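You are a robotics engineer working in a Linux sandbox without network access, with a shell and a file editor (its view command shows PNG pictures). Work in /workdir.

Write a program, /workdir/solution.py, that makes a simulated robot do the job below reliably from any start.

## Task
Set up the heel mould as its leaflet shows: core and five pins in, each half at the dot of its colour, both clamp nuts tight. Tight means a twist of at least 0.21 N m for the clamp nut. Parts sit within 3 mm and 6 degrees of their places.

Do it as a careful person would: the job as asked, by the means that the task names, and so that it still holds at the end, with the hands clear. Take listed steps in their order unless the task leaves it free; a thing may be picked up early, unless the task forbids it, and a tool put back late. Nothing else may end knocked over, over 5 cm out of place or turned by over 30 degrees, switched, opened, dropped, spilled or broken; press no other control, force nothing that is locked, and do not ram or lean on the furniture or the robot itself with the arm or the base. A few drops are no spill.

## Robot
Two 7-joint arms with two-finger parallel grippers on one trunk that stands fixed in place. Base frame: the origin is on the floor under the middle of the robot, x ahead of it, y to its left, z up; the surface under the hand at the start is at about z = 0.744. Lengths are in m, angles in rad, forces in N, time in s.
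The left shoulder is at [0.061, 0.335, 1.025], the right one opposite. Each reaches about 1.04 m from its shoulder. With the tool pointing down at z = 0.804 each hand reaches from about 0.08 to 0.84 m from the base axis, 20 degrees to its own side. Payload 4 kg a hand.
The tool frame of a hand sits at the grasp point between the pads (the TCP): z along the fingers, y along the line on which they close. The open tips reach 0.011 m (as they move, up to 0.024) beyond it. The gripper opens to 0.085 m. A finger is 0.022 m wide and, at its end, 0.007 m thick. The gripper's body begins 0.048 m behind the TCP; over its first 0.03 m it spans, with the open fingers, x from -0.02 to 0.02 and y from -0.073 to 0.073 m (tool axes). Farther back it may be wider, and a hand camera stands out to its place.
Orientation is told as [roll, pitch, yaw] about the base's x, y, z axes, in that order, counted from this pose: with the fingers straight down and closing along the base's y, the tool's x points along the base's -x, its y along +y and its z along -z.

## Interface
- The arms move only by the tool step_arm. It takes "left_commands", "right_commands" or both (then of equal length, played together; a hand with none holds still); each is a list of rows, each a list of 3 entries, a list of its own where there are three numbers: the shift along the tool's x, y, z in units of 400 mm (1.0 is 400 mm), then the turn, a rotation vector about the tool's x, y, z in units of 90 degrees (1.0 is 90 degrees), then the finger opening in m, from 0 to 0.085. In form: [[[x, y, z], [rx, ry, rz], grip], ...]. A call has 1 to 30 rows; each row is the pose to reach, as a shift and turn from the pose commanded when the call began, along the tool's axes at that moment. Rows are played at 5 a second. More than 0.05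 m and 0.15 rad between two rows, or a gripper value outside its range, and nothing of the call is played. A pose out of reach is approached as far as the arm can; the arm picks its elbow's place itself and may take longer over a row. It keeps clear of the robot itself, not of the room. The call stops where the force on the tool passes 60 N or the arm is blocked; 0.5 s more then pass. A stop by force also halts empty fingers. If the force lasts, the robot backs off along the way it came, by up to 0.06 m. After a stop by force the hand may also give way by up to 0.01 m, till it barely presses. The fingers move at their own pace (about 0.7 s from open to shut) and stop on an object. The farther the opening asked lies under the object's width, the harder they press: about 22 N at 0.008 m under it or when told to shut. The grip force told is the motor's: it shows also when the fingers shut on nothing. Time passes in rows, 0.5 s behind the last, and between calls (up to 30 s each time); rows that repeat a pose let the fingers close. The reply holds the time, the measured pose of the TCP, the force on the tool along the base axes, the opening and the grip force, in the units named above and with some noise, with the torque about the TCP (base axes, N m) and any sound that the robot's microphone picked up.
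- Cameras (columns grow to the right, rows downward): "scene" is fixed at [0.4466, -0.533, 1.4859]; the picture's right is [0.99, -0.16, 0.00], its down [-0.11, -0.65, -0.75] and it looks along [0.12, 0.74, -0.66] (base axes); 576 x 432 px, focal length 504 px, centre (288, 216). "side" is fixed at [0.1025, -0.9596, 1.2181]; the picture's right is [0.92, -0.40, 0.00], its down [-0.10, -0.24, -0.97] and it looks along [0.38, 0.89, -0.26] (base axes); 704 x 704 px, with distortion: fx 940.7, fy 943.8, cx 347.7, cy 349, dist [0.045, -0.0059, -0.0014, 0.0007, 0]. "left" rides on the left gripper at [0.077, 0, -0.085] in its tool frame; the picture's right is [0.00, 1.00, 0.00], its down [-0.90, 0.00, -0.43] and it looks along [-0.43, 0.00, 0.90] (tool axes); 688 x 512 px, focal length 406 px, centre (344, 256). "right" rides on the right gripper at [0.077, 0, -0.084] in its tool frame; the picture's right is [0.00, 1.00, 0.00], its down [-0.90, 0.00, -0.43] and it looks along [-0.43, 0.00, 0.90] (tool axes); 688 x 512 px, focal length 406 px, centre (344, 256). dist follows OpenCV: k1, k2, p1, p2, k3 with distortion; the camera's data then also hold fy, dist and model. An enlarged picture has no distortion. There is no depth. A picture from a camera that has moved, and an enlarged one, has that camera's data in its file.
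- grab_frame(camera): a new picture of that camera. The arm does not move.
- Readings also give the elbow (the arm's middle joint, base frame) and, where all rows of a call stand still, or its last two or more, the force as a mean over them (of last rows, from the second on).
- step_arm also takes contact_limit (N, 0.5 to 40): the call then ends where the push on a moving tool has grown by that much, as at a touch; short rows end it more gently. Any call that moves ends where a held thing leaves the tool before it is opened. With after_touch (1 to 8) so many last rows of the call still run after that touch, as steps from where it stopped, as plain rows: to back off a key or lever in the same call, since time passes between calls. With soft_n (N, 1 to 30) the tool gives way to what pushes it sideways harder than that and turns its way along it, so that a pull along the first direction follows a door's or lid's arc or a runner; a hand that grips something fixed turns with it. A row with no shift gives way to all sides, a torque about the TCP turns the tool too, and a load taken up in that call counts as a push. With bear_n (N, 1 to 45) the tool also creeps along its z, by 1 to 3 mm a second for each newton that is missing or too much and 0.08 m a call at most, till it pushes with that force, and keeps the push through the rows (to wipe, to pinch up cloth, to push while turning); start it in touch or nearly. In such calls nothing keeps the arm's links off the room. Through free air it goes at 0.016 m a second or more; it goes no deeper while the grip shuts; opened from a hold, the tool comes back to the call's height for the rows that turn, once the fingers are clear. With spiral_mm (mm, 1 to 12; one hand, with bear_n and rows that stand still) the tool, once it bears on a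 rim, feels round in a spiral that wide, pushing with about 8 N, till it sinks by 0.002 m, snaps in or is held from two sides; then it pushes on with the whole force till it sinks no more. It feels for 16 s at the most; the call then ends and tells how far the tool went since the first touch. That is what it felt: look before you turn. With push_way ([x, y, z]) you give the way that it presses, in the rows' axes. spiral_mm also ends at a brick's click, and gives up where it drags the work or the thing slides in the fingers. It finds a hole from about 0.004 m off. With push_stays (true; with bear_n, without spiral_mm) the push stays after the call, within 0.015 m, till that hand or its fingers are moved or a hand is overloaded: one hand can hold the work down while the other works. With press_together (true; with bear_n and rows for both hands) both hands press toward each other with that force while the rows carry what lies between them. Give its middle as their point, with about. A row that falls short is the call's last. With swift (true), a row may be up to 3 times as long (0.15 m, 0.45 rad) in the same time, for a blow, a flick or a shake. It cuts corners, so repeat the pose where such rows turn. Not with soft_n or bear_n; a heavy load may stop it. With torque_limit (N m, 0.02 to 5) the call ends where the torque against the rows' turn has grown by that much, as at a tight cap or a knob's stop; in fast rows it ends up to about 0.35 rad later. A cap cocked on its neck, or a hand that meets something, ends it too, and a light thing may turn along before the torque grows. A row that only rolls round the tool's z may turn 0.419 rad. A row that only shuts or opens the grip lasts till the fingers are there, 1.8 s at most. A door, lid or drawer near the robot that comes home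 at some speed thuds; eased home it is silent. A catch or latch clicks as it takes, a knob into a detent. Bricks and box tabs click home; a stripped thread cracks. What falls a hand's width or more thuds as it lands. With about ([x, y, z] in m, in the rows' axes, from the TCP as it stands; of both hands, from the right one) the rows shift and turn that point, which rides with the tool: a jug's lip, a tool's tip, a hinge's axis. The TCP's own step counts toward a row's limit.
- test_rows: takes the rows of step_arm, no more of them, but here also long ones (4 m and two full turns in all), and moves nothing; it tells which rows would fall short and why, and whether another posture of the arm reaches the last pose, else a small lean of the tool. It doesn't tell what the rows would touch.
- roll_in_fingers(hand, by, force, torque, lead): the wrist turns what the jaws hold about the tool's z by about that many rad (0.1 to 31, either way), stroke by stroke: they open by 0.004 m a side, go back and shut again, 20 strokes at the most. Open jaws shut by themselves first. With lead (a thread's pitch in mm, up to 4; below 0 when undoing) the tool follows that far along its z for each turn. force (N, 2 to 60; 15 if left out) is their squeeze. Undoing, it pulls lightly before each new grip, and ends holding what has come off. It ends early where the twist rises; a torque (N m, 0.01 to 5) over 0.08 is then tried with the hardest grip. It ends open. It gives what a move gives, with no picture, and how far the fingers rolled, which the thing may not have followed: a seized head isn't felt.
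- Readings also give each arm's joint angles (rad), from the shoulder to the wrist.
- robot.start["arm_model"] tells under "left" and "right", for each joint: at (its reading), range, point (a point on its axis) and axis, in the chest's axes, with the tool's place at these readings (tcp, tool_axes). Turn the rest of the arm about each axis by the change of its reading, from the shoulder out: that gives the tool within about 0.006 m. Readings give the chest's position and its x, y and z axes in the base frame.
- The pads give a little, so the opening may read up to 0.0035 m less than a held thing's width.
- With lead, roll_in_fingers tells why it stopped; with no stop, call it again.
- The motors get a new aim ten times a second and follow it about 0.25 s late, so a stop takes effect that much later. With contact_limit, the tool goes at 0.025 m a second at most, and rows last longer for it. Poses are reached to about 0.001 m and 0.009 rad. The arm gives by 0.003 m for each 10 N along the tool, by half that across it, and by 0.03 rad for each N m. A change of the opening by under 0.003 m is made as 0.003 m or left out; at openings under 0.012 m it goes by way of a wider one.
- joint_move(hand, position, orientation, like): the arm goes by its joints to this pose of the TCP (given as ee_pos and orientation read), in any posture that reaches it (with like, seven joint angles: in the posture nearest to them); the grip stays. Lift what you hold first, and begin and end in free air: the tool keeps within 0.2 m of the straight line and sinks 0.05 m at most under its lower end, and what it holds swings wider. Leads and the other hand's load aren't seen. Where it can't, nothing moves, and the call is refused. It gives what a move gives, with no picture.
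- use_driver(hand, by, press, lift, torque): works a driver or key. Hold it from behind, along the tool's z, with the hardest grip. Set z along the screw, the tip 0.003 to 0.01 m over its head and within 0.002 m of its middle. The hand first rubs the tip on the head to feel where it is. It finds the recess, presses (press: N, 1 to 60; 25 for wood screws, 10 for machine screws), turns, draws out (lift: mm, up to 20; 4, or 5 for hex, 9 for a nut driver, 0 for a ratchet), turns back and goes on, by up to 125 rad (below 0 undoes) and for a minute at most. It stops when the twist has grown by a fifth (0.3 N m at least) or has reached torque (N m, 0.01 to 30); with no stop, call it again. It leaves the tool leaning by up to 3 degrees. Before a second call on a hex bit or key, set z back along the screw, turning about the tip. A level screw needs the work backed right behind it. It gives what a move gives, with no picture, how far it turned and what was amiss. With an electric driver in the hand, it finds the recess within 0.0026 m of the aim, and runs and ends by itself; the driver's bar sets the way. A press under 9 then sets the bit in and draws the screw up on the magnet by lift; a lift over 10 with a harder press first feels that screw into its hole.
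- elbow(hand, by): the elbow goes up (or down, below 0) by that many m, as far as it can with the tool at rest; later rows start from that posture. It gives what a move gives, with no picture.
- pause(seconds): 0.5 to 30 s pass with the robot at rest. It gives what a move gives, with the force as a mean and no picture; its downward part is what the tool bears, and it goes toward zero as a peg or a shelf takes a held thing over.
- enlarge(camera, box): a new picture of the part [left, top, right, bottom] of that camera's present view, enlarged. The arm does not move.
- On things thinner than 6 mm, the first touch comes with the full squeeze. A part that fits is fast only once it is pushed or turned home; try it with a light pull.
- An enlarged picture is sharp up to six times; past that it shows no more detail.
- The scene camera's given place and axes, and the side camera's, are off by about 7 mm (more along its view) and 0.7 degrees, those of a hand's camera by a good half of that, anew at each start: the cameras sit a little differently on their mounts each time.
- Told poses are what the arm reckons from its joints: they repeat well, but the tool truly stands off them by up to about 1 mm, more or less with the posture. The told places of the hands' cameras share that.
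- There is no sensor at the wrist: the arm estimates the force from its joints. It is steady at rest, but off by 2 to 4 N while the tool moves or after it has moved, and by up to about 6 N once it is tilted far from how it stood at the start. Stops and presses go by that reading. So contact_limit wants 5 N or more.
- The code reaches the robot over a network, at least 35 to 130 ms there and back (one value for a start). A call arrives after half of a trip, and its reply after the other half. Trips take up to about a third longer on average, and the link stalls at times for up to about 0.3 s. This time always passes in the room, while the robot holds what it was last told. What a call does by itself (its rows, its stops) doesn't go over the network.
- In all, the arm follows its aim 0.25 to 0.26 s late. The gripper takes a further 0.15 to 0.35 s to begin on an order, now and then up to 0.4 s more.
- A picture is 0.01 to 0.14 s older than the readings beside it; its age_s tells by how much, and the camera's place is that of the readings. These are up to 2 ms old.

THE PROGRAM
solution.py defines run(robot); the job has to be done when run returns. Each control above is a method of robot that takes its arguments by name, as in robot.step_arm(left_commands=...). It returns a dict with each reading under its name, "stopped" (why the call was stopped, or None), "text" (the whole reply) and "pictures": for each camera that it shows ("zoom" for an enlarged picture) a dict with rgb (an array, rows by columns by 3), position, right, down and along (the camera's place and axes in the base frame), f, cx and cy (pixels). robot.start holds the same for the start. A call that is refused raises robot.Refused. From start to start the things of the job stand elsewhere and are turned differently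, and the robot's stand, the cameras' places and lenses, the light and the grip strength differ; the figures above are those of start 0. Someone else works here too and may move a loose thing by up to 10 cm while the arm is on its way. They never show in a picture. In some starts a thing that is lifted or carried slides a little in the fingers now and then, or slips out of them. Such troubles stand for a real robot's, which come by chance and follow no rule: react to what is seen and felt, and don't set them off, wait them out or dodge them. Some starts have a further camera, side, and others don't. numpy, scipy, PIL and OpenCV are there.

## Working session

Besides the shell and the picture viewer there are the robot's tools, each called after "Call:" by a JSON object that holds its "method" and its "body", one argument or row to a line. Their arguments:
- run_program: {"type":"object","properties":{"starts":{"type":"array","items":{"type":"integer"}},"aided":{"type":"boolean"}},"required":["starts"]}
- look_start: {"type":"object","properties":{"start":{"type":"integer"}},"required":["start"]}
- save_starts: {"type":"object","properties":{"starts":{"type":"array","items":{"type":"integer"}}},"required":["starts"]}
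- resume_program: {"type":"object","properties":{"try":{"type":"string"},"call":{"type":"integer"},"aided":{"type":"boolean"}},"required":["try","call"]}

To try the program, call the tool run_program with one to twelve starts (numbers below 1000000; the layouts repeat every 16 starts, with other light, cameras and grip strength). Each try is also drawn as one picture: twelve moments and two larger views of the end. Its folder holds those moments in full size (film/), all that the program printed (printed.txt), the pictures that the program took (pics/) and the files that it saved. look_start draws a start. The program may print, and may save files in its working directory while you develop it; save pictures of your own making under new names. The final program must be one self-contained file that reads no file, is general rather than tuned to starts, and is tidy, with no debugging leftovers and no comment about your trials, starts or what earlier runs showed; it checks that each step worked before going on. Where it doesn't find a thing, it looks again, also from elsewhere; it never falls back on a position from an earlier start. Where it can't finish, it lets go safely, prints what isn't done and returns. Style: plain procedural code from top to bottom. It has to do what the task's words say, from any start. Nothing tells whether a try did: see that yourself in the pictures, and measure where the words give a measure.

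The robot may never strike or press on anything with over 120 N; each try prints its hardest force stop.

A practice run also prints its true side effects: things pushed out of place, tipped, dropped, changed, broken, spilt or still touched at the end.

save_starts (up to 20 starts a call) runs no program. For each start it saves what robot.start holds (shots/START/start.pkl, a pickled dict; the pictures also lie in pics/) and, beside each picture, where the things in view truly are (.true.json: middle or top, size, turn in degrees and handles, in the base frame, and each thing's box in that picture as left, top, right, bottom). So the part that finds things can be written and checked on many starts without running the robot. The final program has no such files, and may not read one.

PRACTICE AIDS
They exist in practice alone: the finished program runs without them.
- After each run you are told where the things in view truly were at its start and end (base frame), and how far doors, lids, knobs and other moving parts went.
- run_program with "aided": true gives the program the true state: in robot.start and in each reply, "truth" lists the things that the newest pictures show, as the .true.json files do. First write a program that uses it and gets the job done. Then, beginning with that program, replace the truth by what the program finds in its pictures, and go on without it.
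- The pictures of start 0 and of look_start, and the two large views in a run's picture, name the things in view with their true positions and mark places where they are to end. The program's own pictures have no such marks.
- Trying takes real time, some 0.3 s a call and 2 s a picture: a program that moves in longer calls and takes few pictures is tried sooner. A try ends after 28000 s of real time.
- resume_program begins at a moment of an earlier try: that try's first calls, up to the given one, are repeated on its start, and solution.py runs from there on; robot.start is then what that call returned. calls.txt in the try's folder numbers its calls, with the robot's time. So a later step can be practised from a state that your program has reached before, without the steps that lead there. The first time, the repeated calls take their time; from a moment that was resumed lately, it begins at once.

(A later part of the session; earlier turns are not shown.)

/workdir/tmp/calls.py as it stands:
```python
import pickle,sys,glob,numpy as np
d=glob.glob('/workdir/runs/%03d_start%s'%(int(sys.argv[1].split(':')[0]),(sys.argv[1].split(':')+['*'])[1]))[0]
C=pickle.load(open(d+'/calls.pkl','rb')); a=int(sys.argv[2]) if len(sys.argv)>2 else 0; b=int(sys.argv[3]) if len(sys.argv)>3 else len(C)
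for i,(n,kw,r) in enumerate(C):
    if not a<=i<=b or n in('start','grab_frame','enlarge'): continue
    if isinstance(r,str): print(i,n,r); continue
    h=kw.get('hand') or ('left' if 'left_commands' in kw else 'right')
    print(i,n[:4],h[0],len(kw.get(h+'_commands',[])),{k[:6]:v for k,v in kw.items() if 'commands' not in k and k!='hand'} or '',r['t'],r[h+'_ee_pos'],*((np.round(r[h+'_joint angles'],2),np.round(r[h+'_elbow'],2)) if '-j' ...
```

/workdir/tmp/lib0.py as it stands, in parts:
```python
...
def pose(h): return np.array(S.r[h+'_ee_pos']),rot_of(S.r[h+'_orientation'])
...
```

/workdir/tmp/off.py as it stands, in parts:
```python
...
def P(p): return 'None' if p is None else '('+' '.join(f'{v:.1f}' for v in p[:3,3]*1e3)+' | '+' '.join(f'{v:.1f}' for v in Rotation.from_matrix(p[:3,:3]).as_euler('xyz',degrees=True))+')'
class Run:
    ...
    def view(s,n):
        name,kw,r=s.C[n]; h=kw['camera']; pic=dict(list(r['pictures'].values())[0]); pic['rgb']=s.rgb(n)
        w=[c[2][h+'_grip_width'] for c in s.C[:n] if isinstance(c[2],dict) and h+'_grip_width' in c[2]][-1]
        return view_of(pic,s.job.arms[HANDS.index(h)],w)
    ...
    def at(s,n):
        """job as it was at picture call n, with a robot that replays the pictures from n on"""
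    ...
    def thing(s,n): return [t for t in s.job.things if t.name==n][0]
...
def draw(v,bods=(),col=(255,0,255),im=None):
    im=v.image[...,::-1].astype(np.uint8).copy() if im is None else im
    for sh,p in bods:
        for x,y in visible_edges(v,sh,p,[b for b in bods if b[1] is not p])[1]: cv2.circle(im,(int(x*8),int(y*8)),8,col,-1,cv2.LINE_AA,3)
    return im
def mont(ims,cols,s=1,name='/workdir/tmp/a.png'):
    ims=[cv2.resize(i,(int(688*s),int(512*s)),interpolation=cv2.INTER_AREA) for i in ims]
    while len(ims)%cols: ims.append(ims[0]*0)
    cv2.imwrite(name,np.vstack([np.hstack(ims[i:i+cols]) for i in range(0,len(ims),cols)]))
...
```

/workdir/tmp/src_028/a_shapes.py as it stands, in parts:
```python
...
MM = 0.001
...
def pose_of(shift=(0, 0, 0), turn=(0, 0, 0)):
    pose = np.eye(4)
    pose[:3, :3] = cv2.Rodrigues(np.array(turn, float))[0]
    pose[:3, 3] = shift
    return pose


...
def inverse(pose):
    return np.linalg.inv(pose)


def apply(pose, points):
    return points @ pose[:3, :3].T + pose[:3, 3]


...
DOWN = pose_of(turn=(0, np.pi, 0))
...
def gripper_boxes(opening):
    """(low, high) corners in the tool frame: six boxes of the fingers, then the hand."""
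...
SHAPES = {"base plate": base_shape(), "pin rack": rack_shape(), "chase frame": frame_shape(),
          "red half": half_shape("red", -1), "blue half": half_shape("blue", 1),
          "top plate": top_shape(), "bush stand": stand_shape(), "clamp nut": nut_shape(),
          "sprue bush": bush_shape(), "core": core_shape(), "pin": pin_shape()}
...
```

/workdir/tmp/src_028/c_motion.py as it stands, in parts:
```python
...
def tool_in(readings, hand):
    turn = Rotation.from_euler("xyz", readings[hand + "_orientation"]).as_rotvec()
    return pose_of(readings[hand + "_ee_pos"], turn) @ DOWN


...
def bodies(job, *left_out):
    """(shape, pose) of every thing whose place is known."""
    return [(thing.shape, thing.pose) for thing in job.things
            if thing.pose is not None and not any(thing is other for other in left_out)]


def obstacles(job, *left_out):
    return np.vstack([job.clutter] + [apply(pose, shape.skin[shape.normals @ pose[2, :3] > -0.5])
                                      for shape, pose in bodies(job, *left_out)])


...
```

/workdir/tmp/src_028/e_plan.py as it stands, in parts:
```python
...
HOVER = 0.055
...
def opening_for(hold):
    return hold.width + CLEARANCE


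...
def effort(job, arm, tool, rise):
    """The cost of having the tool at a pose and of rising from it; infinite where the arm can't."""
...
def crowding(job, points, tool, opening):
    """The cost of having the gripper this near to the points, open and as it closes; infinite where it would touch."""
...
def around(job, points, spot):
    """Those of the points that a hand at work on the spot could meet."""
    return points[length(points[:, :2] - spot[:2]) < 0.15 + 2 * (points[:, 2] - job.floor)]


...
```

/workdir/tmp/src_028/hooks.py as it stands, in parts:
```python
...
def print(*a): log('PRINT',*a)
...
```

```bash
cd /workdir && export OMP_NUM_THREADS=1 OPENBLAS_NUM_THREADS=1; python3 tmp/calls.py 28:15 1657 1661 | cut -c1-200; grep -n "^16\(58\|59\|60\)" -A1 runs/028_start15/calls.txt | cut -c1-300; python3 - <<'E'
exec(open('/workdir/tmp/off.py').read())
r=Run(28,15); ims=[]
for n in (1648,1657):
    j=r.at(n); v=r.view(n); ims.append(draw(v,bodies(j)))
for k in (1658,1659): print(r.C[k][2]['text'][:700])
r=Run(28,7)
for n in (936,937):
    j=r.at(n); v=r.view(n); ims.append(draw(v,bodies(j)))
mont(ims,2,0.8)
E
```

```text
1658 step r 15 {'contac': 10.0} 2390.2 [0.3645, 0.1007, 0.792] [0.007, -0.784, -3.14] F [2.3, -3.9, 4.3] M [0.0, -0.17, -0.38] w 0.0216 0.9 
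1659 step r 2  2391.7 [0.3644, 0.1013, 0.7928] [0.016, -0.785, 3.133] F [2.3, -2.2, 5.4] M [-0.54, -0.18, -0.36] w 0.0196 40.7 
1660 step r 2  2394.0 [0.365, 0.1014, 0.7941] [0.026, -0.784, 3.126] F [0.9, -1.2, 1.5] M [-0.16, -0.34, -0.32] w 0.022 0.0 
1661 step r 5  2395.6 [0.3639, 0.1005, 0.8459] [0.0, -0.785, -3.14] F [1.5, -2.5, 1.0] M [0.1, -0.19, -0.67] w 0.022 0.1 
1658:1658 2390.2 s step_arm
1659:1659 2391.7 s step_arm
1660:1660 2394.0 s step_arm
1661-1661 2395.6 s step_arm
t: 2390.2
left_ee_pos: [0.5354, 0.3118, 1.0041]
left_orientation: [-0.002, -0.339, -1.189]
left_force: [-3.1, -0.5, -1.6]
left_moment: [0.07, -0.4, 0.28]
left_grip_width: 0.0848
left_finger_force: 0.0
left_joint angles: [0.496, 0.515, 1.042, 1.614, -0.794, 1.379, -1.246]
left_elbow: [0.2509, 0.2369, 1.3879]
right_ee_pos: [0.3645, 0.1007, 0.792]
right_orientation: [0.007, -0.784, -3.14]
right_force: [2.3, -3.9, 4.3]
right_moment: [0.0, -0.17, -0.38]
right_grip_width: 0.0216
right_finger_force: 0.9
right_joint angles: [0.707, 1.255, 0.049, 0.794, -0.504, 1.744, -0.588]
right_elbow: [0.3681, -0.075, 1.155]
right joints allow a turn about the tool's z of: [2.618, -4.014]
chest position: [0.0, 0.
t: 2391.7
left_ee_pos: [0.5353, 0.3119, 1.0041]
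left_orientation: [-0.002, -0.339, -1.189]
left_force: [-3.1, -0.5, -1.5]
left_mean force: [-3.12, -0.47, -1.52]
left_moment: [0.06, -0.43, 0.3]
left_grip_width: 0.0848
left_finger_force: 0.1
left_joint angles: [0.496, 0.515, 1.042, 1.614, -0.794, 1.379, -1.246]
left_elbow: [0.2509, 0.2369, 1.3879]
right_ee_pos: [0.3644, 0.1013, 0.7928]
right_orientation: [0.016, -0.785, 3.133]
right_force: [2.3, -2.2, 5.4]
right_mean force: [2.3, -3.05, 4.74]
right_moment: [-0.54, -0.18, -0.36]
right_grip_width: 0.0196
right_finger_force: 40.7
right_joint angles: [0.707, 1.257, 0.049, 0.789, -0.506, 1.749, -0.599]
right_elbow: [0.3681, -0.0739, 1.1549]
right j
```

View /workdir/tmp/a.png

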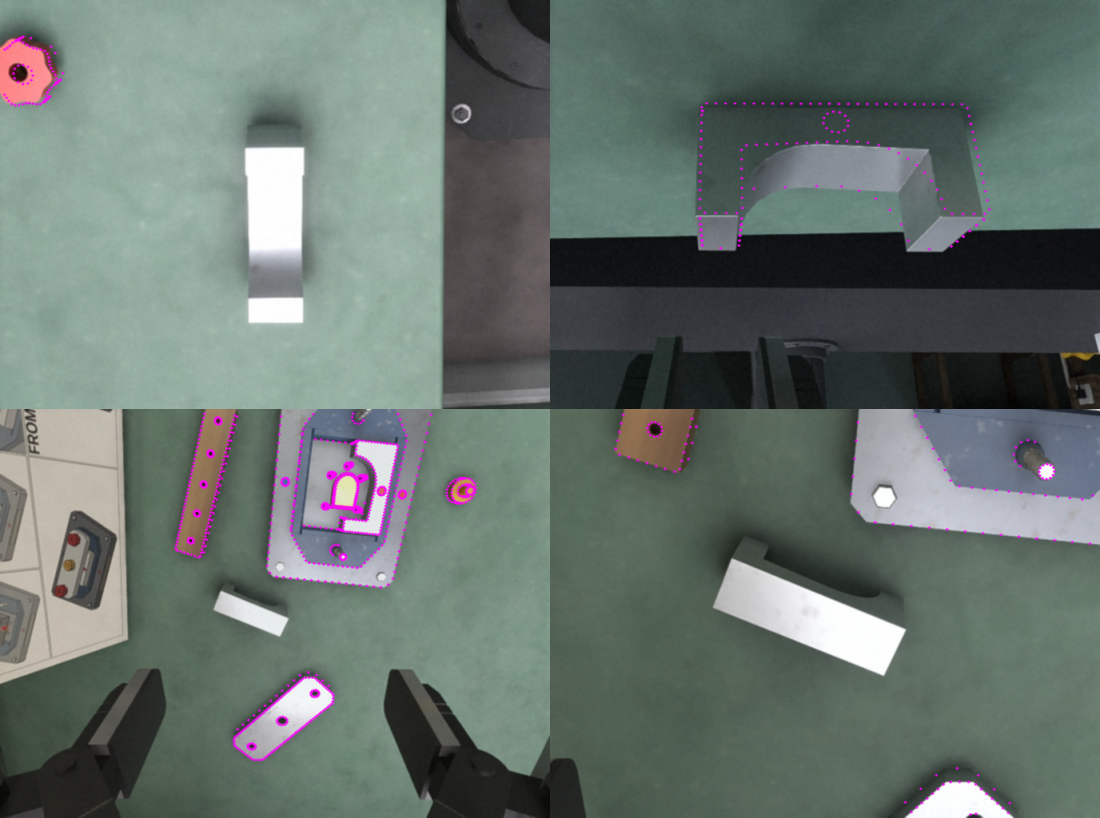

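```bash
cd /workdir && sed -n 1,370p src/a_shapes.py
```

```text
"""Set up the heel mould: core, five pins, chase frame, two halves, top plate, bush, two nuts.

Things are found by fitting their edges to pictures from the hand cameras. Poses are 4 x 4
matrices in the robot's base frame, in metres; drawings of the parts are in millimetres.
"""
import re
from itertools import product
from types import SimpleNamespace as Record

import cv2
import numpy as np
from scipy.optimize import least_squares
from scipy.spatial import ConvexHull, cKDTree
from scipy.spatial.transform import Rotation

MM = 0.001
DEG = np.pi / 180
HANDS = ("left", "right")
UP = np.array([0.0, 0.0, 1.0])


# ---------------------------------------------------------------- poses

def pose_of(shift=(0, 0, 0), turn=(0, 0, 0)):
    pose = np.eye(4)
    pose[:3, :3] = cv2.Rodrigues(np.array(turn, float))[0]
    pose[:3, 3] = shift
    return pose


def yawed(angle):
    return pose_of(turn=(0, 0, angle))


def shifted(pose, shift):
    return pose_of(shift) @ pose


def raised(pose, height):
    return shifted(pose, height * UP)


def inverse(pose):
    return np.linalg.inv(pose)


def apply(pose, points):
    return points @ pose[:3, :3].T + pose[:3, 3]


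def turn_between(a, b):
    """Rotation vector, in the axes of pose a, that turns a into b."""
    return Rotation.from_matrix(a[:3, :3].T @ b[:3, :3]).as_rotvec()


def length(vectors):
    return np.linalg.norm(vectors, axis=-1)


def unit(vectors):
    return vectors / (length(vectors)[..., None] + 1e-12)


DOWN = pose_of(turn=(0, np.pi, 0))
BELOW = pose_of()
SIDEWAYS = pose_of(turn=(np.pi / 2, 0, 0))


# ---------------------------------------------------------------- the gripper's shape

def solid_of(corners):
    planes = np.unique(ConvexHull(corners).equations.round(6), axis=0)
    return Record(corners=corners, planes=planes)


def tip_reach(opening):
    """How far the fingertips stand beyond the TCP; they swing on links 57 mm long."""
    return np.sqrt(0.057 ** 2 - (opening / 2 - 0.006) ** 2) - 0.033


def gripper_boxes(opening):
    """(low, high) corners in the tool frame: six boxes of the fingers, then the hand."""
    gap, tip = opening / 2 / MM, tip_reach(opening) / MM
    finger = [((-11, gap, tip - 38), (11, gap + 7, tip)),
              ((-8, gap + 7, tip - 38), (8, gap + 14, tip - 6)),
              ((-17, max(gap - 12, min(gap, 6)), -50), (17, min(gap + 42, 76), tip - 38))]
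    other = [((x0, -y1, z0), (x1, -y0, z1)) for (x0, y0, z0), (x1, y1, z1) in finger]
    hand = [((-20, -74, -100), (20, 74, -48)), ((-40, -40, -300), (40, 40, -98)),
            ((35, -15, -125), (92, 15, -83)), ((35, -15, -125), (100, 15, -98)),
            ((-56, -15, -123), (-30, 15, -83)), ((30, -49, -175), (83, 49, -138))]
    return MM * np.array(finger + other + hand)


def fingers_shape(opening):
    """What the fingers hide in a picture: pad, back and links, as outlines from the fingertip's inner edge."""
    inner = max(-12, min(0, 6 - opening / 2 / MM))
    pieces = [(11.8, [(-0.5, 0.8), (7.8, 0.8), (7.8, -38), (-0.5, -38)]),
              (8.5, [(7, -5), (10, -5), (15, -11), (15, -38), (7, -38)]),
              (18, [(inner, -37), (24, -37), (40, -62), (inner, -62)])]
    solids = [solid_of(MM * np.array([(x, side * y, z) for x in (-width, width) for y, z in outline])
                       + (0, side * opening / 2, tip_reach(opening))) for width, outline in pieces for side in (-1, 1)]
    return Record(solids=solids, middle=np.zeros(3), radius=0.1)


def box_corners(boxes):
    picks = np.array([(i, j, k) for i in (0, 1) for j in (0, 1) for k in (0, 1)])
    return boxes[:, picks, (0, 1, 2)]


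def gaps(points, tool, boxes):
    """The least distance of the points from each box of the tool, below 0 if one is inside."""
    local = (points - tool[:3, 3]) @ tool[:3, :3]
    result = np.full(len(boxes), 0.02)
    local = local[((local > boxes[:, 0].min(0) - 0.02) & (local < boxes[:, 1].max(0) + 0.02)).all(axis=1)]
    for i, (low, high) in enumerate(boxes):
        level = local[(local[:, 2] > low[2] - 0.02) & (local[:, 2] < high[2] + 0.02)]
        if len(level):
            result[i] = min(0.02, np.maximum(low - level, level - high).max(axis=1).min())
    return result


def lowest(tool, boxes):
    return apply(tool, box_corners(boxes))[..., 2].min()


# ---------------------------------------------------------------- drawings of the parts
# The mould's frame: origin on top of the base plate, x towards the pocket's round end,
# y towards the blue dot. Every other part has its origin on its underside.

PLATE_HEIGHT = 22.2 * MM
PIN_HOLES = [(-20.3, 17.6), (-20.3, -17.6), (22.0, 0.0), (11.5, 16.3), (11.5, -16.3)]
STUDS = [(65.0, 0.0), (-65.0, 0.0)]
RACK_HOLES = [(32.0 * i, 0.0) for i in range(-2, 3)]


def circle(radius, x=0.0, y=0.0, corners=24):
    angles = np.arange(corners) * 2 * np.pi / corners
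    return np.c_[x + radius * np.cos(angles), y + radius * np.sin(angles)]


def mirrored(half):
    return np.array(list(half) + [(x, -y) for x, y in half[::-1] if y], float)


def slab(x, y, cut_x=0.0, cut_y=0.0):
    corners = [(x, y - cut_y), (x - cut_x, y), (cut_x - x, y), (-x, y - cut_y)]
    return mirrored(list(dict.fromkeys(corners)))


def line(outline, z, pitch=4.0):
    """Points along a closed outline, each with its direction."""
    rows = []
    for a, b in zip(outline, np.roll(outline, -1, axis=0)):
        count = max(1, int(length(b - a) / pitch))
        rows += [[*(a + (b - a) * (i + 0.5) / count), z, *unit(b - a), 0] for i in range(count)]
    return np.array(rows)


def rim(radius, z, x=0.0, y=0.0):
    return line(circle(radius * 1.008, x, y), z)[::1 if radius > 8 else 2]


def skin_of(outline, low, high):
    """Points on the faces of a convex prism, each with its outward normal."""
    pitch = min(3.0, np.ptp(outline, axis=0).min() / 3)
    border = line(outline, 0, 3.0)
    outward = np.c_[border[:, 4], -border[:, 3], border[:, 5]]
    outward *= np.sign(((border[:, :2] - outline.mean(0)) * outward[:, :2]).sum(1))[:, None]
    rows = [np.c_[border[:, :3] + z * UP, outward]
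            for z in np.linspace(low, high, int((high - low) / 5) + 2)]
    xs, ys = (np.arange(a + pitch / 2, b, pitch) for a, b in zip(outline.min(0), outline.max(0)))
    contour = outline.astype(np.float32)
    inner = [(x, y) for x in xs for y in ys if cv2.pointPolygonTest(contour, (x, y), True) > 0.5]
    rows += [np.array([(x, y, z, 0, 0, way) for x, y in inner]) for z, way in ((low, -1), (high, 1))]
    return np.vstack(rows)


def holds_at(x, y, level, width, leans=(0, 6, 12, 20, 30), flips=(0, 180), side=DOWN, aside=None):
    """Grips that close along the part's y, turned by the flips and leaning either way.

    The fingertips' leading corner comes down to the level, so far aside of (x, y).
    """
    holds = []
    for flip in flips:
        for lean in sorted({way * lean for lean in leans for way in (-1, 1)}):
            corner = -np.copysign(MM, lean)
            offset = aside or np.interp(abs(lean), (0, 10, 20, 30, 45, 60, 90), (11, 8, 5, 4, 4, -1, -7))
            tool = (pose_of(MM * np.array([x, y, level])) @ yawed(flip * DEG) @ side
                    @ pose_of((corner * offset, 0, 0), (0, lean * DEG, 0))
                    @ pose_of((-corner * 11, 0, -tip_reach(width * MM))))
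            holds.append(Record(tool=tool, width=width * MM, spot=(x * MM, y * MM)))
    return holds


def shape_of(colour, prisms, lines, anchor, posts=(), dots=(), underside=(), turns=1, reversible=False,
             tilts=((0, 0),), tumbles=(), holds=()):
    """A part's model.

    prisms: convex (outline, low, high). lines: its edges. posts: upright cylinders or corners
    (x, y, radius, low, high). anchor: (point, colour, radius) of a patch that is easy to spot.
    dots: (point, colour). underside: the edges to go by when it is upside down. turns: its
    symmetry about z, 0 if round. reversible: the same upside down. tilts: turns about x and y at
    which it may be laid out. tumbles: those at which it may also rest after a fall, the handiest
    first. holds: the ways to grip it.
    """
    prisms = [(np.array(outline, float), low, high) for outline, low, high in prisms]
    solids = [solid_of(MM * np.array([(x, y, z) for x, y in outline for z in (low, high)]))
              for outline, low, high in prisms]
    corners = np.vstack([solid.corners for solid in solids])
    middle = (corners.min(0) + corners.max(0)) / 2
    skin = np.vstack([skin_of(*prism) for prism in prisms])
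    edges, underside = (np.vstack(rows) * (MM, MM, MM, 1, 1, 1) for rows in (lines, underside or lines))
    return Record(colour=colour, solids=solids, corners=corners, middle=middle,
                  radius=length(corners - middle).max(), skin=MM * skin[:, :3], normals=skin[:, 3:],
                  edges=edges, underside=underside, posts=MM * np.array(posts),
                  anchor=(MM * np.array(anchor[0]), anchor[1], MM * anchor[2]),
                  dots=[(MM * np.array(point), shade) for point, shade in dots],
                  turns=turns, reversible=reversible, tilts=tilts, tumbles=tumbles,
                  holds=[hold for hold in holds
                         if gaps(MM * skin[:, :3], hold.tool, gripper_boxes(hold.width + 5 * MM)).min() > 0])


def base_shape():
    outline = slab(105, 75, 8, 8)
    bolts = [(circle(6, x, y, 6), 0, 4) for x in (-92, 92) for y in (-61, 61)]
    studs = [(circle(radius, x, y, 12), low, high) for x, y in STUDS
             for radius, low, high in ((5.6, 0, 24), (4.1, 24, 54))]
    return shape_of(
        "grey", [(outline, -22, 0)] + bolts + studs,
        [line(outline, 0, 8), rim(4, 0, 0, 64), rim(4, 0, 0, -64)]
        + [rim(3.4, 0, x, y) for x, y in PIN_HOLES] + [rim(2.9, 54, x, y) for x, y in STUDS],
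        ((0, -64, 0), "red", 4), dots=[((0, -64, 0), "red"), ((0, 64, 0), "blue")])


def core_shape():
    outline = mirrored([(-21.3, 11.85), (-1.0, 12.7), (5.4, 11.75), (10.1, 9.05), (13.15, 4.85), (14.15, 0)])
    face = mirrored([(-19.25, 10.75), (-1.3, 11.5), (4.35, 10.65), (8.5, 8.2), (11.2, 4.4), (12.1, 0)])
    return shape_of(
        "brass", [(outline, 1.75, 24.25), (face, 0, 26)],
        [line(face, 26, 2), line(outline, 24.25, 2), line(outline, 1.75, 2)],
        ((-3.5, 0, 15), "brass", 15), posts=[(-21.3, y, 0, 2, 24) for y in (-11.85, 11.85)],
        reversible=True, tumbles=[(90, 0), (0, -90)],
        holds=holds_at(-3, 0, 14, 25.4) + holds_at(-3, 0, 6, 25.4, (45, 90))
        + holds_at(-3.6, 0, 8, 35.4, (0, 12, 30, 45, 90), (90, 270))
        + holds_at(-3.6, -5, 13, 26, (0, 20, 90), (0,), SIDEWAYS))


def pin_shape():
    """A pin that lies is gripped no deeper than it is thick: across its middle or an end, or from end to end."""
    holds = holds_at(0, 0, 21, 4, flips=(0,))
    for lean in (45, 60):
        holds += holds_at(0, 0, 26 - 22 * np.sin(lean * DEG), 4, (lean,), (0,), aside=22 * np.cos(lean * DEG) - 1.4)
    for place in (-1, 0, 1):
        holds += holds_at(0, 0, 4 + 16 * place, 4, (90,), (0,), aside=-1.4)
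        holds += holds_at(8 * place, -1.4, 15, 30, (0,), (0,), SIDEWAYS)
    return shape_of(
        "grey", [(circle(2, corners=12), 0.7, 29.3), (circle(1.3, corners=12), 0, 30)],
        [rim(1.3, 0), line(circle(2), 0.7), rim(2, 29.3), rim(1.3, 30)],
        ((0, 0, 15), "grey", 8), posts=[(0, 0, 2, 1, 29)], turns=0, tilts=[(0, 90)], holds=holds)


def frame_shape():
    outline = slab(82.1, 51.8, 30.1, 21.8)
    end = mirrored([(82.1, 30), (52, 51.8), (43.6, 51.8)])
    bar = np.array([(-43.6, 40.6), (43.6, 40.6), (43.6, 51.8), (-43.6, 51.8)])
    return shape_of(
        "blue", [(piece * side, 0, 13) for piece in (end, bar) for side in (-1, 1)],
        [line(outline, 13, 5), line(outline, 0, 8), line(slab(43.6, 40.6), 0, 6)]
        + [rim(5.9, 13, x, y) for x, y in STUDS],
        ((0, 0, 10), "blue", 75), turns=2,
        holds=holds_at(0, 46.2, 2, 11.2, leans=(0, 6, 12, 20)))


def half_shape(colour, side):
    arc = [(4.5 + 25.4 * np.sin(a), 25.4 * np.cos(a)) for a in np.linspace(0, np.pi / 2, 7)]
    cavity = [(-30.2, 23.6)] + arc
    outline = [(-30.2, 0)] + cavity + [(42.8, 0), (42.8, 39.7), (-42.8, 39.7), (-42.8, 0)]
    pieces = [[a, b, (b[0], 39.7), (a[0], 39.7)] for a, b in zip(cavity[:4], cavity[1:5])]
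    pieces += [[a, b, (42.8, b[1]), (42.8, a[1])] for a, b in zip(cavity[4:], cavity[5:])]
    pieces += [[cavity[4], (42.8, cavity[4][1]), (42.8, 39.7), (cavity[4][0], 39.7)],
               [(-42.8, 0), (-30.2, 0), (-30.2, 39.7), (-42.8, 39.7)]]
    outline = np.array(outline) * (1, side)
    dot = (0, 32.6 * side, 26)
    return shape_of(
        "grey", [(np.array(piece) * (1, side), 0, 26) for piece in pieces],
        [line(outline, 26, 3), line(outline, 0, 9), rim(4, 26, *dot[:2])],
        (dot, colour, 4), dots=[(dot, colour)], underside=[line(outline, 0, 3), line(outline, 26, 9)],
        posts=[(x, y, 0, 2, 26) for x, y in outline if abs(y) in (0, 39.7)],
        tumbles=[(-90 * side, 0), (0, 90), (0, -90), (0, 180), (90 * side, 0)],
        holds=holds_at(-4.4, 32.3 * side, 15.5, 15) + holds_at(-36.5, 7 * side, 8, 12.6, flips=(90, 270))
        + holds_at(-4.4, 32.3 * side, 4, 15, (45,)) + holds_at(-4.4, 32.3 * side, 22, 15, (0, 45), side=BELOW)
        + holds_at(-36.5, 10 * side, 4, 12.6, (45,), (90, 270))
        + holds_at(-36.5, 10 * side, 22, 12.6, (45,), (90, 270), BELOW)
        + [hold for x, lean in ((0, 0), (0, 45), (-32, 90), (32, 90))
           for hold in holds_at(x, 20 * side, 13, 26, (lean,), (90 - 90 * side,), SIDEWAYS)])


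def top_shape():
    outline = slab(82.1, 29.1, 10.1, 10.1)
    return shape_of(
        "grey", [(outline, 0, 14)],
        [line(outline, 14), line(outline, 0, 12), rim(7.4, 14)] + [rim(5.75, 14, x, y) for x, y in STUDS],
        ((0, 0, 14), "grey", 40), turns=2, holds=holds_at(0, 0, 2.5, 58.2, leans=(0, 6, 12, 20)))


def bush_shape():
    return shape_of(
        "brass", [(circle(4.2), 0, 0.9), (circle(6), 0.9, 13.5), (circle(13), 13.5, 24.7), (circle(12.1), 24.7, 25.6)],
        [rim(4.2, 0), rim(6, 13.5), rim(13, 13.5), rim(13, 24.7), rim(12.1, 25.6), rim(5.6, 25.6)],
        ((0, 0, 16), "brass", 13), posts=[(0, 0, 6, 1.2, 13.5), (0, 0, 13, 13.5, 24.7)],
        turns=0, tilts=((0, 0), (0, 61), (0, 90), (0, 180)),
        holds=holds_at(0, 0, 15, 26, (0, 10, 20, 30, 45, 60, 90), (0,))
        + holds_at(0, 0, 24, 26, (0, 20, 45), (0,), BELOW))


def nut_shape():
    angles = np.arange(56) * 2 * np.pi / 56
    outline = circle(1, corners=56) * (14.02 + 1.05 * np.cos(7 * angles))[:, None]
    return shape_of(
        "red", [(circle(8.8, corners=12), 0, 6), (circle(14.6), 6, 18)],
        [line(outline, 18), line(outline, 6)[::2], rim(4.32, 18), rim(8.8, 0), rim(4.5, 0)],
        ((0, 0, 13), "red", 14), turns=7,
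        posts=[(0, 0, 8.8, 0, 6)] + [(x, y, 3.4, 6, 18) for x, y in circle(11.7, corners=7)],
        tumbles=[*circle(90, corners=35)[:5], *circle(45, corners=21)[:3], (0, 180)],
        holds=holds_at(0, 0, 6, 29.4, (0, 6, 12, 20, 30, 90)) + holds_at(0, 0, 3, 29.4, (45,))
        + holds_at(0, 0, 17, 29.4, (0, 45), side=BELOW))


def rack_shape():
    return shape_of(
        "wood", [(slab(80, 15), 0, 16)],
        [line(slab(80, 15), 16), line(slab(80, 15), 0, 8)] + [rim(3.25, 16, x, y) for x, y in RACK_HOLES],
        ((0, 0, 12), "wood", 55), turns=2)


def stand_shape():
    return shape_of(
        "wood", [(slab(20, 20), 0, 20)], [line(slab(20, 20), 20), line(slab(20, 20), 0, 8), rim(7, 20)],
        ((0, 0, 12), "wood", 22), turns=4)


SHAPES = {"base plate": base_shape(), "pin rack": rack_shape(), "chase frame": frame_shape(),
          "red half": half_shape("red", -1), "blue half": half_shape("blue", 1),
          "top plate": top_shape(), "bush stand": stand_shape(), "clamp nut": nut_shape(),
          "sprue bush": bush_shape(), "core": core_shape(), "pin": pin_shape()}


def tumbled(shape):
    """The model of a part that may have fallen: it can rest in more ways, and its dot may be out of sight."""
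    anchor = (shape.skin.mean(0), shape.colour, 0.65 * shape.radius) if shape.dots else shape.anchor
    return Record(**{**vars(shape), "tilts": [*shape.tilts, *shape.tumbles], "anchor": anchor})


def resting(shape, tilt, yaw):
    """Pose of a part that rests on the plane z = 0 with its middle over the origin."""
    pose = yawed(yaw) @ pose_of(turn=np.r_[tilt, 0] * DEG)
    return shifted(pose, -np.r_[apply(pose, shape.middle)[:2], apply(pose, shape.corners)[:, 2].min()])


def yaws_of(shape, tilt, step):
    """Angles about the vertical, a step apart, at which a part that rests at this tilt looks different."""
    turns = shape.turns if length(tilt) % 180 == 0 else 1
    return np.arange(0, 2 * np.pi / turns, step) if turns else [0]


def twins(shape, pose):
    """The poses in which a part looks and fits the same."""
    count = shape.turns or 24
    flip = pose_of(2 * shape.middle * UP, (np.pi, 0, 0))
    return [side @ yawed(2 * np.pi * i / count) for side in [pose, pose @ flip][:1 + shape.reversible] for i in range(count)]
```

```bash
cd /workdir && cat tmp/t31.py
```

```text
exec(open('tmp/off.py').read())
r=Run(20,18); job=r.job; job.rack=r.thing('pin rack'); rng=np.random.default_rng(1)
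names=sys.argv[1].split(','); done=set()
for st in leaflet(job.base,r.thing('top plate')):
    t=next(t for t in job.things if t.name==st.name and not t.seated)
    if any(n in t.name for n in names) and t.name not in done:
        done.add(t.name)
        pts=obstacles(job,t); d=cKDTree(pts[:,:2]).query(job.room[:,:2])[0]; ok=job.room[(d>t.shape.radius+.01)&(length(job.room-job.base.pose[:3,3])<0.28)]
        for tilt in tumbled(t.shape).tilts[t.name!='pin':]:
          for rep in range(int(sys.argv[2])):
            t.pose=shifted(resting(t.shape,tilt,rng.uniform(0,7)),ok[rng.integers(len(ok))]); t.tried=[]; o=f'{t.name} {np.round(tilt)} {np.round(t.pose[:2,3],2)}'; t0=time.time()
            try:
                for k in range(5):
                    m=plan(job,t,st); o+=f" {m.arm.hand[0]}{np.degrees(np.arccos(min(1,-(m.start@m.hold.tool)[2,2]))):.0f}/{np.degrees(np.arccos(min(1,-(m.end@m.hold.tool)[2,2]))):.0f}w{m.hold.width*1e3:.0f}:{m.cost:.1f}>{np.degrees(np.arccos(np.clip(m.end[2,2],-1,1))):.0f}"; t.pose=m.end
                    if t.name=='pin' and m.end[2,2]>.9: t.pose=raised(t.pose,-.0065)
                    if m.final: break
                else: o+=' LOOP'
            except Trouble: o+=' FAIL'
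            print(o,f'({time.time()-t0:.0f}s)',flush=True)
    t.pose,t.seated=st.host.pose@st.goal,True
```

```bash
cd /workdir && export OMP_NUM_THREADS=1 OPENBLAS_NUM_THREADS=1; cat > tmp/t40.py <<'E'
exec(open('/workdir/tmp/off.py').read())
# true width between the pads for every hold
for name,sh in SHAPES.items():
    for i,h in enumerate(sh.holds):
        b=gripper_boxes(h.width); loc=apply(inverse(h.tool),sh.skin)
        ins=(abs(loc[:,0])<.012)&(loc[:,2]<b[0,1,2]+.001)&(loc[:,2]>b[0,0,2])&(abs(loc[:,1])<h.width/2+.009)
        w=np.ptp(loc[ins,1]) if ins.any() else 0
        if abs(w-h.width)>.0015: print(name,i,'width',h.width,'true',round(w,4),P(h.tool))
r=Run(28,7); j=r.at(937); t=r.thing('blue half'); t.pose=pose_of(np.array([693.7,99.4,731.1])*MM,Rotation.from_euler('xyz',[90,0,156.7],degrees=True).as_rotvec())
pts=obstacles(j,t)
for arm in j.arms:
  for i,h in enumerate(t.shape.holds):
    tool=t.pose@h.tool
    if tool[2,2]<-.2: print(arm.hand,i,h.width,P(tool@DOWN),round(effort(j,arm,tool,HOVER),1),round(crowding(j,around(j,pts,tool[:3,3]),tool,opening_for(h)),1))
r=Run(28,15); j=r.at(1657); t=r.thing('blue half'); print(P(t.pose), r.truth.keys() if hasattr(r.truth,'keys') else '')
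print(P(inverse(t.pose)@tool_in(r.C[1659][2],'right')))
E
python3 tmp/t40.py
```

```text
left 24 0.0126 (740.6 116.0 739.7 | 0.0 -78.0 -113.3) inf inf
left 25 0.0126 (740.8 116.5 741.0 | 0.0 -70.0 -113.3) inf inf
left 26 0.0126 (740.8 116.5 744.6 | 0.0 -60.0 -113.3) inf inf
left 27 0.0126 (740.8 116.5 744.6 | -0.0 60.0 66.7) inf inf
left 28 0.0126 (740.8 116.5 741.0 | -0.0 70.0 66.7) inf inf
left 29 0.0126 (740.6 116.0 739.7 | -0.0 78.0 66.7) inf inf
left 42 0.026000000000000002 (698.8 111.3 774.7 | 0.0 0.0 -23.3) inf 0
left 43 0.026000000000000002 (687.0 116.4 775.5 | 0.0 -45.0 -23.3) inf 0
left 44 0.026000000000000002 (710.7 106.2 775.5 | 0.0 45.0 -23.3) inf 0
right 24 0.0126 (740.6 116.0 739.7 | 0.0 -78.0 -113.3) inf inf
right 25 0.0126 (740.8 116.5 741.0 | 0.0 -70.0 -113.3) inf inf
right 26 0.0126 (740.8 116.5 744.6 | 0.0 -60.0 -113.3) inf inf
right 27 0.0126 (740.8 116.5 744.6 | -0.0 60.0 66.7) inf inf
right 28 0.0126 (740.8 116.5 741.0 | -0.0 70.0 66.7) inf inf
right 29 0.0126 (740.6 116.0 739.7 | -0.0 78.0 66.7) inf inf
right 42 0.026000000000000002 (698.8 111.3 774.7 | 0.0 0.0 -23.3) inf 0
right 43 0.026000000000000002 (687.0 116.4 775.5 | 0.0 -45.0 -23.3) inf 0
right 44 0.026000000000000002 (710.7 106.2 775.5 | 0.0 45.0 -23.3) inf 0
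(337.2 64.1 787.0 | -90.0 0.0 -89.7) dict_keys(['sprue bush', 'pocket core', 'core pin', 'top plate', 'chase frame', 'red dot mould half', 'blue dot mould half', 'red block heel', 'clamp nut', 'core pin rack', 'bush stand', 'gold trim plate', 'mould leaflet'])
(-37.0 -5.8 27.4 | -179.8 -45.0 89.2)
```

```bash
cd /workdir && grep -E "LINES|TRACED|SOUGHT pin|PLAN pin|DRAG|caught|DROP pin" runs/028_start15/log.txt | sed -E 's/\.0\b//g' | cut -c1-200 | awk -F'[[ ]' '$2>200 && $2<420 || $2>760 && $2<1290'
```

```text
[240 356s]  LINES [(5.7, [737, 76, 749], 0), (1.1, [776, 43, 766], 0), (0.8, [793, 54, 766], 0)]
[246 370s]  TRACED 0.9 (748.8 63.7 749.4 | -134 90 0) err [0.4 0.5 0.4] tilt 90 yaw -135
[246 370s]  SOUGHT pin 0.9 (748.8 63.7 749.4 | -134 90 0) err [0.4 0.5 0.4] tilt 90 yaw -135
[246 370s]  DRAG pin left (736.5 73.8 776.7 | 0 12 -166) (736.2 57.4 776.7 | 0 12 174) to (744.3 43.7 749.4 | -114 90 0)
[259 412s]  TRACED 0 None 
[319 480s]  LINES [(5.7, [738, 71, 749], 0), (1.1, [778, 50, 777], 0.9), (0.8, [651, 32, 772], 0)]
[325 494s]  TRACED 0.89 (749 58.5 749.4 | -131 90 0) err [1.2 0.8 0.4] tilt 90 yaw -138
[325 494s]  SOUGHT pin 0.89 (749 58.5 749.4 | -131 90 0) err [1.2 0.8 0.4] tilt 90 yaw -138
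[325 494s] PLAN pin left RELAY 46.5 (740.3 70.1 772.6 | 0 -15 26) (427 90 771.3 | 0 0 180)
[330 511s] PRINT the pin wasn't caught by the fingers
[391 581s]  LINES [(5.6, [738, 71, 749], 0), (1.4, [781, 41, 766], 0), (0.8, [653, 35, 774], 0.2)]
[397 596s]  TRACED 0.89 (748.9 58.4 749.4 | -132 90 0) err [0.9 0.6 0.4] tilt 90 yaw -138
[397 596s]  SOUGHT pin 0.89 (748.9 58.4 749.4 | -132 90 0) err [0.9 0.6 0.4] tilt 90 yaw -138
[397 596s] PLAN pin left RELAY 47.2 (739.2 69.3 772.6 | 0 -15 32) (427 90 771.3 | 0 0 180)
[404 614s] PRINT the pin wasn't caught by the fingers
[811 1126s]  LINES [(5.3, [733, 65, 749], 0), (2.4, [727, 65, 772], 0), (1.8, [789, 35, 766], 0)]
[817 1140s]  TRACED 0.83 (746.5 69.3 749.4 | 159 90 0) err [1.5 0.9 0.4] tilt 90 yaw -69
[817 1140s]  SOUGHT pin 0.83 (746.5 69.3 749.4 | 159 90 0) err [1.5 0.9 0.4] tilt 90 yaw -69
[817 1140s]  DRAG pin left (733 58.2 776.7 | 0 12 -159) (742.4 62.7 776.7 | 0 12 -179) to (758.9 68.5 749.4 | 179 90 0)
[830 1180s]  TRACED 0 None 
[890 1249s]  LINES [(5.1, [732, 71, 749], 0), (2.4, [725, 70, 772], 0), (1.8, [772, 42, 766], 0)]
[896 1264s]  TRACED 0.83 (743.8 76.7 749.4 | 152 90 0) err [0.6 0.7 0.4] tilt 90 yaw -64
[896 1264s]  SOUGHT pin 0.83 (743.8 76.7 749.4 | 152 90 0) err [0.6 0.7 0.4] tilt 90 yaw -64
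[896 1264s] PLAN pin left RELAY 46.8 (729.7 71.4 771.8 | 0 0 -167) (435 90 771.8 | 0 -0 180)
[903 1282s] PRINT the pin wasn't caught by the fingers
[965 1356s]  LINES [(4.9, [732, 72, 749], 0), (2.5, [727, 71, 772], 0), (1.8, [790, 35, 766], 0)]
[971 1371s]  TRACED 0.83 (743.9 76.8 749.4 | 152 90 0) err [0.6 0.7 0.4] tilt 90 yaw -64
[971 1371s]  SOUGHT pin 0.83 (743.9 76.8 749.4 | 152 90 0) err [0.6 0.7 0.4] tilt 90 yaw -64
[971 1371s] PLAN pin left RELAY 47.1 (729.7 71.5 771.8 | 0 0 13) (435 90 771.8 | 0 -0 180)
[977 1387s] PRINT the pin wasn't caught by the fingers
[1038 1460s]  LINES [(5, [734, 72, 749], 0), (2.4, [727, 71, 772], 0), (1.8, [771, 42, 766], 0)]
[1044 1474s]  TRACED 0.83 (743.8 76.7 749.4 | 152 90 0) err [0.6 0.7 0.4] tilt 90 yaw -64
[1044 1474s]  SOUGHT pin 0.83 (743.8 76.7 749.4 | 152 90 0) err [0.6 0.7 0.4] tilt 90 yaw -64
[1044 1474s] PLAN pin left RELAY 47.3 (729.6 71.4 771.8 | 0 0 -167) (435 90 771.8 | 0 -0 180)
[1050 1491s] PRINT the pin wasn't caught by the fingers
[1115 1572s]  LINES [(5.1, [732, 72, 749], 0), (2.5, [727, 71, 772], 0), (1.9, [789, 35, 766], 0)]
[1121 1587s]  TRACED 0.82 (743.7 76.7 749.4 | 152 90 0) err [0.4 0.7 0.4] tilt 90 yaw -64
[1121 1587s]  SOUGHT pin 0.82 (743.7 76.7 749.4 | 152 90 0) err [0.4 0.7 0.4] tilt 90 yaw -64
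[1121 1587s] PLAN pin left RELAY 47.9 (729.5 71.4 771.8 | 0 0 13) (435 90 771.8 | 0 -0 180)
[1126 1601s] PRINT the pin wasn't caught by the fingers
[1190 1680s]  LINES [(5, [730, 70, 749], 0), (2.3, [727, 71, 772], 0), (1.8, [789, 35, 766], 0)]
[1196 1694s]  TRACED 0.83 (743.7 76.8 749.4 | 152 90 0) err [0.5 0.7 0.4] tilt 90 yaw -64
[1196 1694s]  SOUGHT pin 0.83 (743.7 76.8 749.4 | 152 90 0) err [0.5 0.7 0.4] tilt 90 yaw -64
[1196 1694s] PLAN pin left RELAY 48 (729.5 71.5 771.8 | 0 0 -167) (435 90 771.8 | 0 -0 180)
[1202 1711s] PRINT the pin wasn't caught by the fingers
[1264 1784s]  LINES [(5, [732, 71, 749], 0), (2.3, [727, 71, 772], 0), (1.9, [789, 35, 766], 0)]
[1270 1798s]  TRACED 0.83 (743.6 76.6 749.4 | 152 90 0) err [0.3 0.6 0.4] tilt 90 yaw -64
[1270 1798s]  SOUGHT pin 0.83 (743.6 76.6 749.4 | 152 90 0) err [0.3 0.6 0.4] tilt 90 yaw -64
[1270 1798s] PLAN pin left RELAY 48.4 (729.4 71.3 771.8 | 0 0 13) (435 90 771.8 | 0 -0 180)
[1289 1839s]  TRACED 0.84 (418.6 90.4 749.4 | -0 90 0) err [1.6 0.4 0.4] tilt 90 yaw 90
[1289 1839s] PLAN pin left RELAY 8.5 (447 90.4 774.1 | 0 -30 180) (731.2 191.7 788 | -0 60 111.4)
```

```bash
cd /workdir && export OMP_NUM_THREADS=1 OPENBLAS_NUM_THREADS=1; for a in "327 330" "400 404" "899 903" "974 977" "1274 1278"; do python3 tmp/calls.py 28:15 $a | cut -c1-200; done; python3 - <<'E'
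exec(open('/workdir/tmp/off.py').read())
r=Run(28,15); ims=[]
for n in (246,259,325,817,830,896):
    j=r.at(n); v=r.view(n); im=draw(v,bodies(j)); cv2.putText(im,str(n),(5,25),0,0.9,(0,255,255),2); ims.append(im)
print(j.floor)
mont(ims,3,0.6)
E
```

```text
327 step l 8  502.4 [0.7391, 0.0837, 0.8841] [-0.188, 0.021, 0.947] F [-4.4, 0.3, -1.1] M [-0.17, -0.62, 0.07] w 0.0388 0.0 
328 step l 6  505.0 [0.7412, 0.0706, 0.8285] [0.0, -0.266, 0.455] F [-1.9, 0.9, 0.9] M [-0.19, -0.09, -0.06] w 0.0388 0.1 
329 step l 15 {'contac': 10.0} 508.9 [0.7425, 0.0678, 0.7826] [-0.012, -0.272, 0.455] F [-2.7, 0.6, 2.6] M [-0.13, -0.19, -0.07] w 0.0388 0.1 STOP
330 step l 5  511.3 [0.7427, 0.0672, 0.8363] [-0.01, -0.272, 0.455] F [-3.6, 0.0, 0.5] M [-0.12, -0.67, 0.02] w 0.0388 0.0 
400 step l 5  604.5 [0.7394, 0.0696, 0.8277] [-0.002, -0.26, 0.559] F [-1.8, 1.1, 0.8] M [-0.22, -0.26, -0.03] w 0.0388 0.1 
401 step l 15 {'contac': 10.0} 608.1 [0.7395, 0.0692, 0.7727] [-0.002, -0.26, 0.559] F [-3.2, 1.6, 2.3] M [-0.14, -0.36, -0.02] w 0.0392 0.1 
402 step l 2  609.8 [0.7389, 0.0692, 0.7772] [-0.002, -0.262, 0.559] F [-0.9, -0.1, 2.7] M [-0.14, -0.36, 0.01] w 0.0 31.1 STOP
403 step l 2  612.1 [0.7389, 0.0694, 0.776] [-0.002, -0.262, 0.559] F [-1.6, 0.3, 1.0] M [-0.14, -0.26, -0.08] w 0.0388 0.1 
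404 step l 5  613.8 [0.739, 0.0696, 0.8313] [-0.002, -0.262, 0.559] F [-2.2, 0.7, 0.0] M [0.02, -0.32, -0.07] w 0.0388 0.0 
899 step l 8  1273.6 [0.7262, 0.0833, 0.8796] [0.131, 0.052, 2.785] F [-1.7, 0.1, 1.6] M [-0.07, -0.26, 0.03] w 0.0132 0.1 
900 step l 8  1275.8 [0.7305, 0.071, 0.8306] [0.0, 0.005, -2.915] F [-3.1, -0.9, 1.7] M [0.06, -0.7, -0.03] w 0.0132 0.0 
901 step l 4  1277.2 [0.7298, 0.0714, 0.8273] [0.005, -0.004, -2.915] F [-1.5, -0.7, 0.7] M [-0.05, -0.23, -0.25] w 0.0132 0.0 
902 step l 15 {'contac': 10.0} 1280.2 [0.729, 0.0719, 0.7927] [0.0, -0.004, -2.915] F [-1.8, 0.3, -1.0] M [-0.12, -0.47, 0.01] w 0.0132 0.1 STOP
903 step l 5  1282.0 [0.7253, 0.0731, 0.8481] [0.002, -0.004, -2.917] F [-2.2, -2.3, 1.4] M [0.12, -0.27, -0.08] w 0.0132 0.1 
974 step l 7  1380.8 [0.7306, 0.0709, 0.8308] [0.0, -0.005, 0.229] F [-2.6, 0.3, 0.8] M [-0.11, -0.39, -0.1] w 0.0132 0.0 
975 step l 4  1382.2 [0.7296, 0.0715, 0.8278] [-0.005, 0.004, 0.22] F [-2.3, -1.0, 2.3] M [0.16, -0.34, -0.27] w 0.0132 0.0 
976 step l 15 {'contac': 10.0} 1385.1 [0.7285, 0.0715, 0.7941] [0.007, 0.005, 0.229] F [-3.2, -0.5, 1.4] M [0.04, -0.46, -0.1] w 0.0136 0.4 STOP
977 step l 5  1386.7 [0.7239, 0.074, 0.8485] [0.005, 0.003, 0.229] F [-1.5, 0.3, -0.5] M [-0.1, -0.19, -0.13] w 0.0132 0.1 
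1274 step l 15 {'contac': 10.0} 1811.7 [0.7292, 0.0708, 0.7721] [-0.002, 0.0, 0.227] F [-3.9, -1.1, 4.4] M [0.1, -0.41, -0.17] w 0.0124 0.3 
1275 step l 2  1813.1 [0.7297, 0.0708, 0.772] [-0.002, -0.002, 0.227] F [-2.3, -0.8, 3.6] M [0.04, -0.46, -0.17] w 0.004 37.2 
1276 step l 4  1814.5 [0.7289, 0.0705, 0.7991] [0.0, 0.002, 0.227] F [-2.7, 0.4, -0.9] M [0.01, -0.29, -0.07] w 0.004 36.9 
1277 step l 9  1816.9 [0.6456, 0.0782, 0.8659] [0.0, 0.004, 1.03] F [-3.0, 2.2, 0.9] M [-0.42, -0.6, 0.03] w 0.004 37.5 
1278 step l 8  1819.1 [0.5564, 0.0831, 0.8675] [0.0, 0.004, 1.932] F [-1.3, 0.7, -0.8] M [-0.16, -0.17, 0.04] w 0.004 36.8 
0.7473865534730038
```

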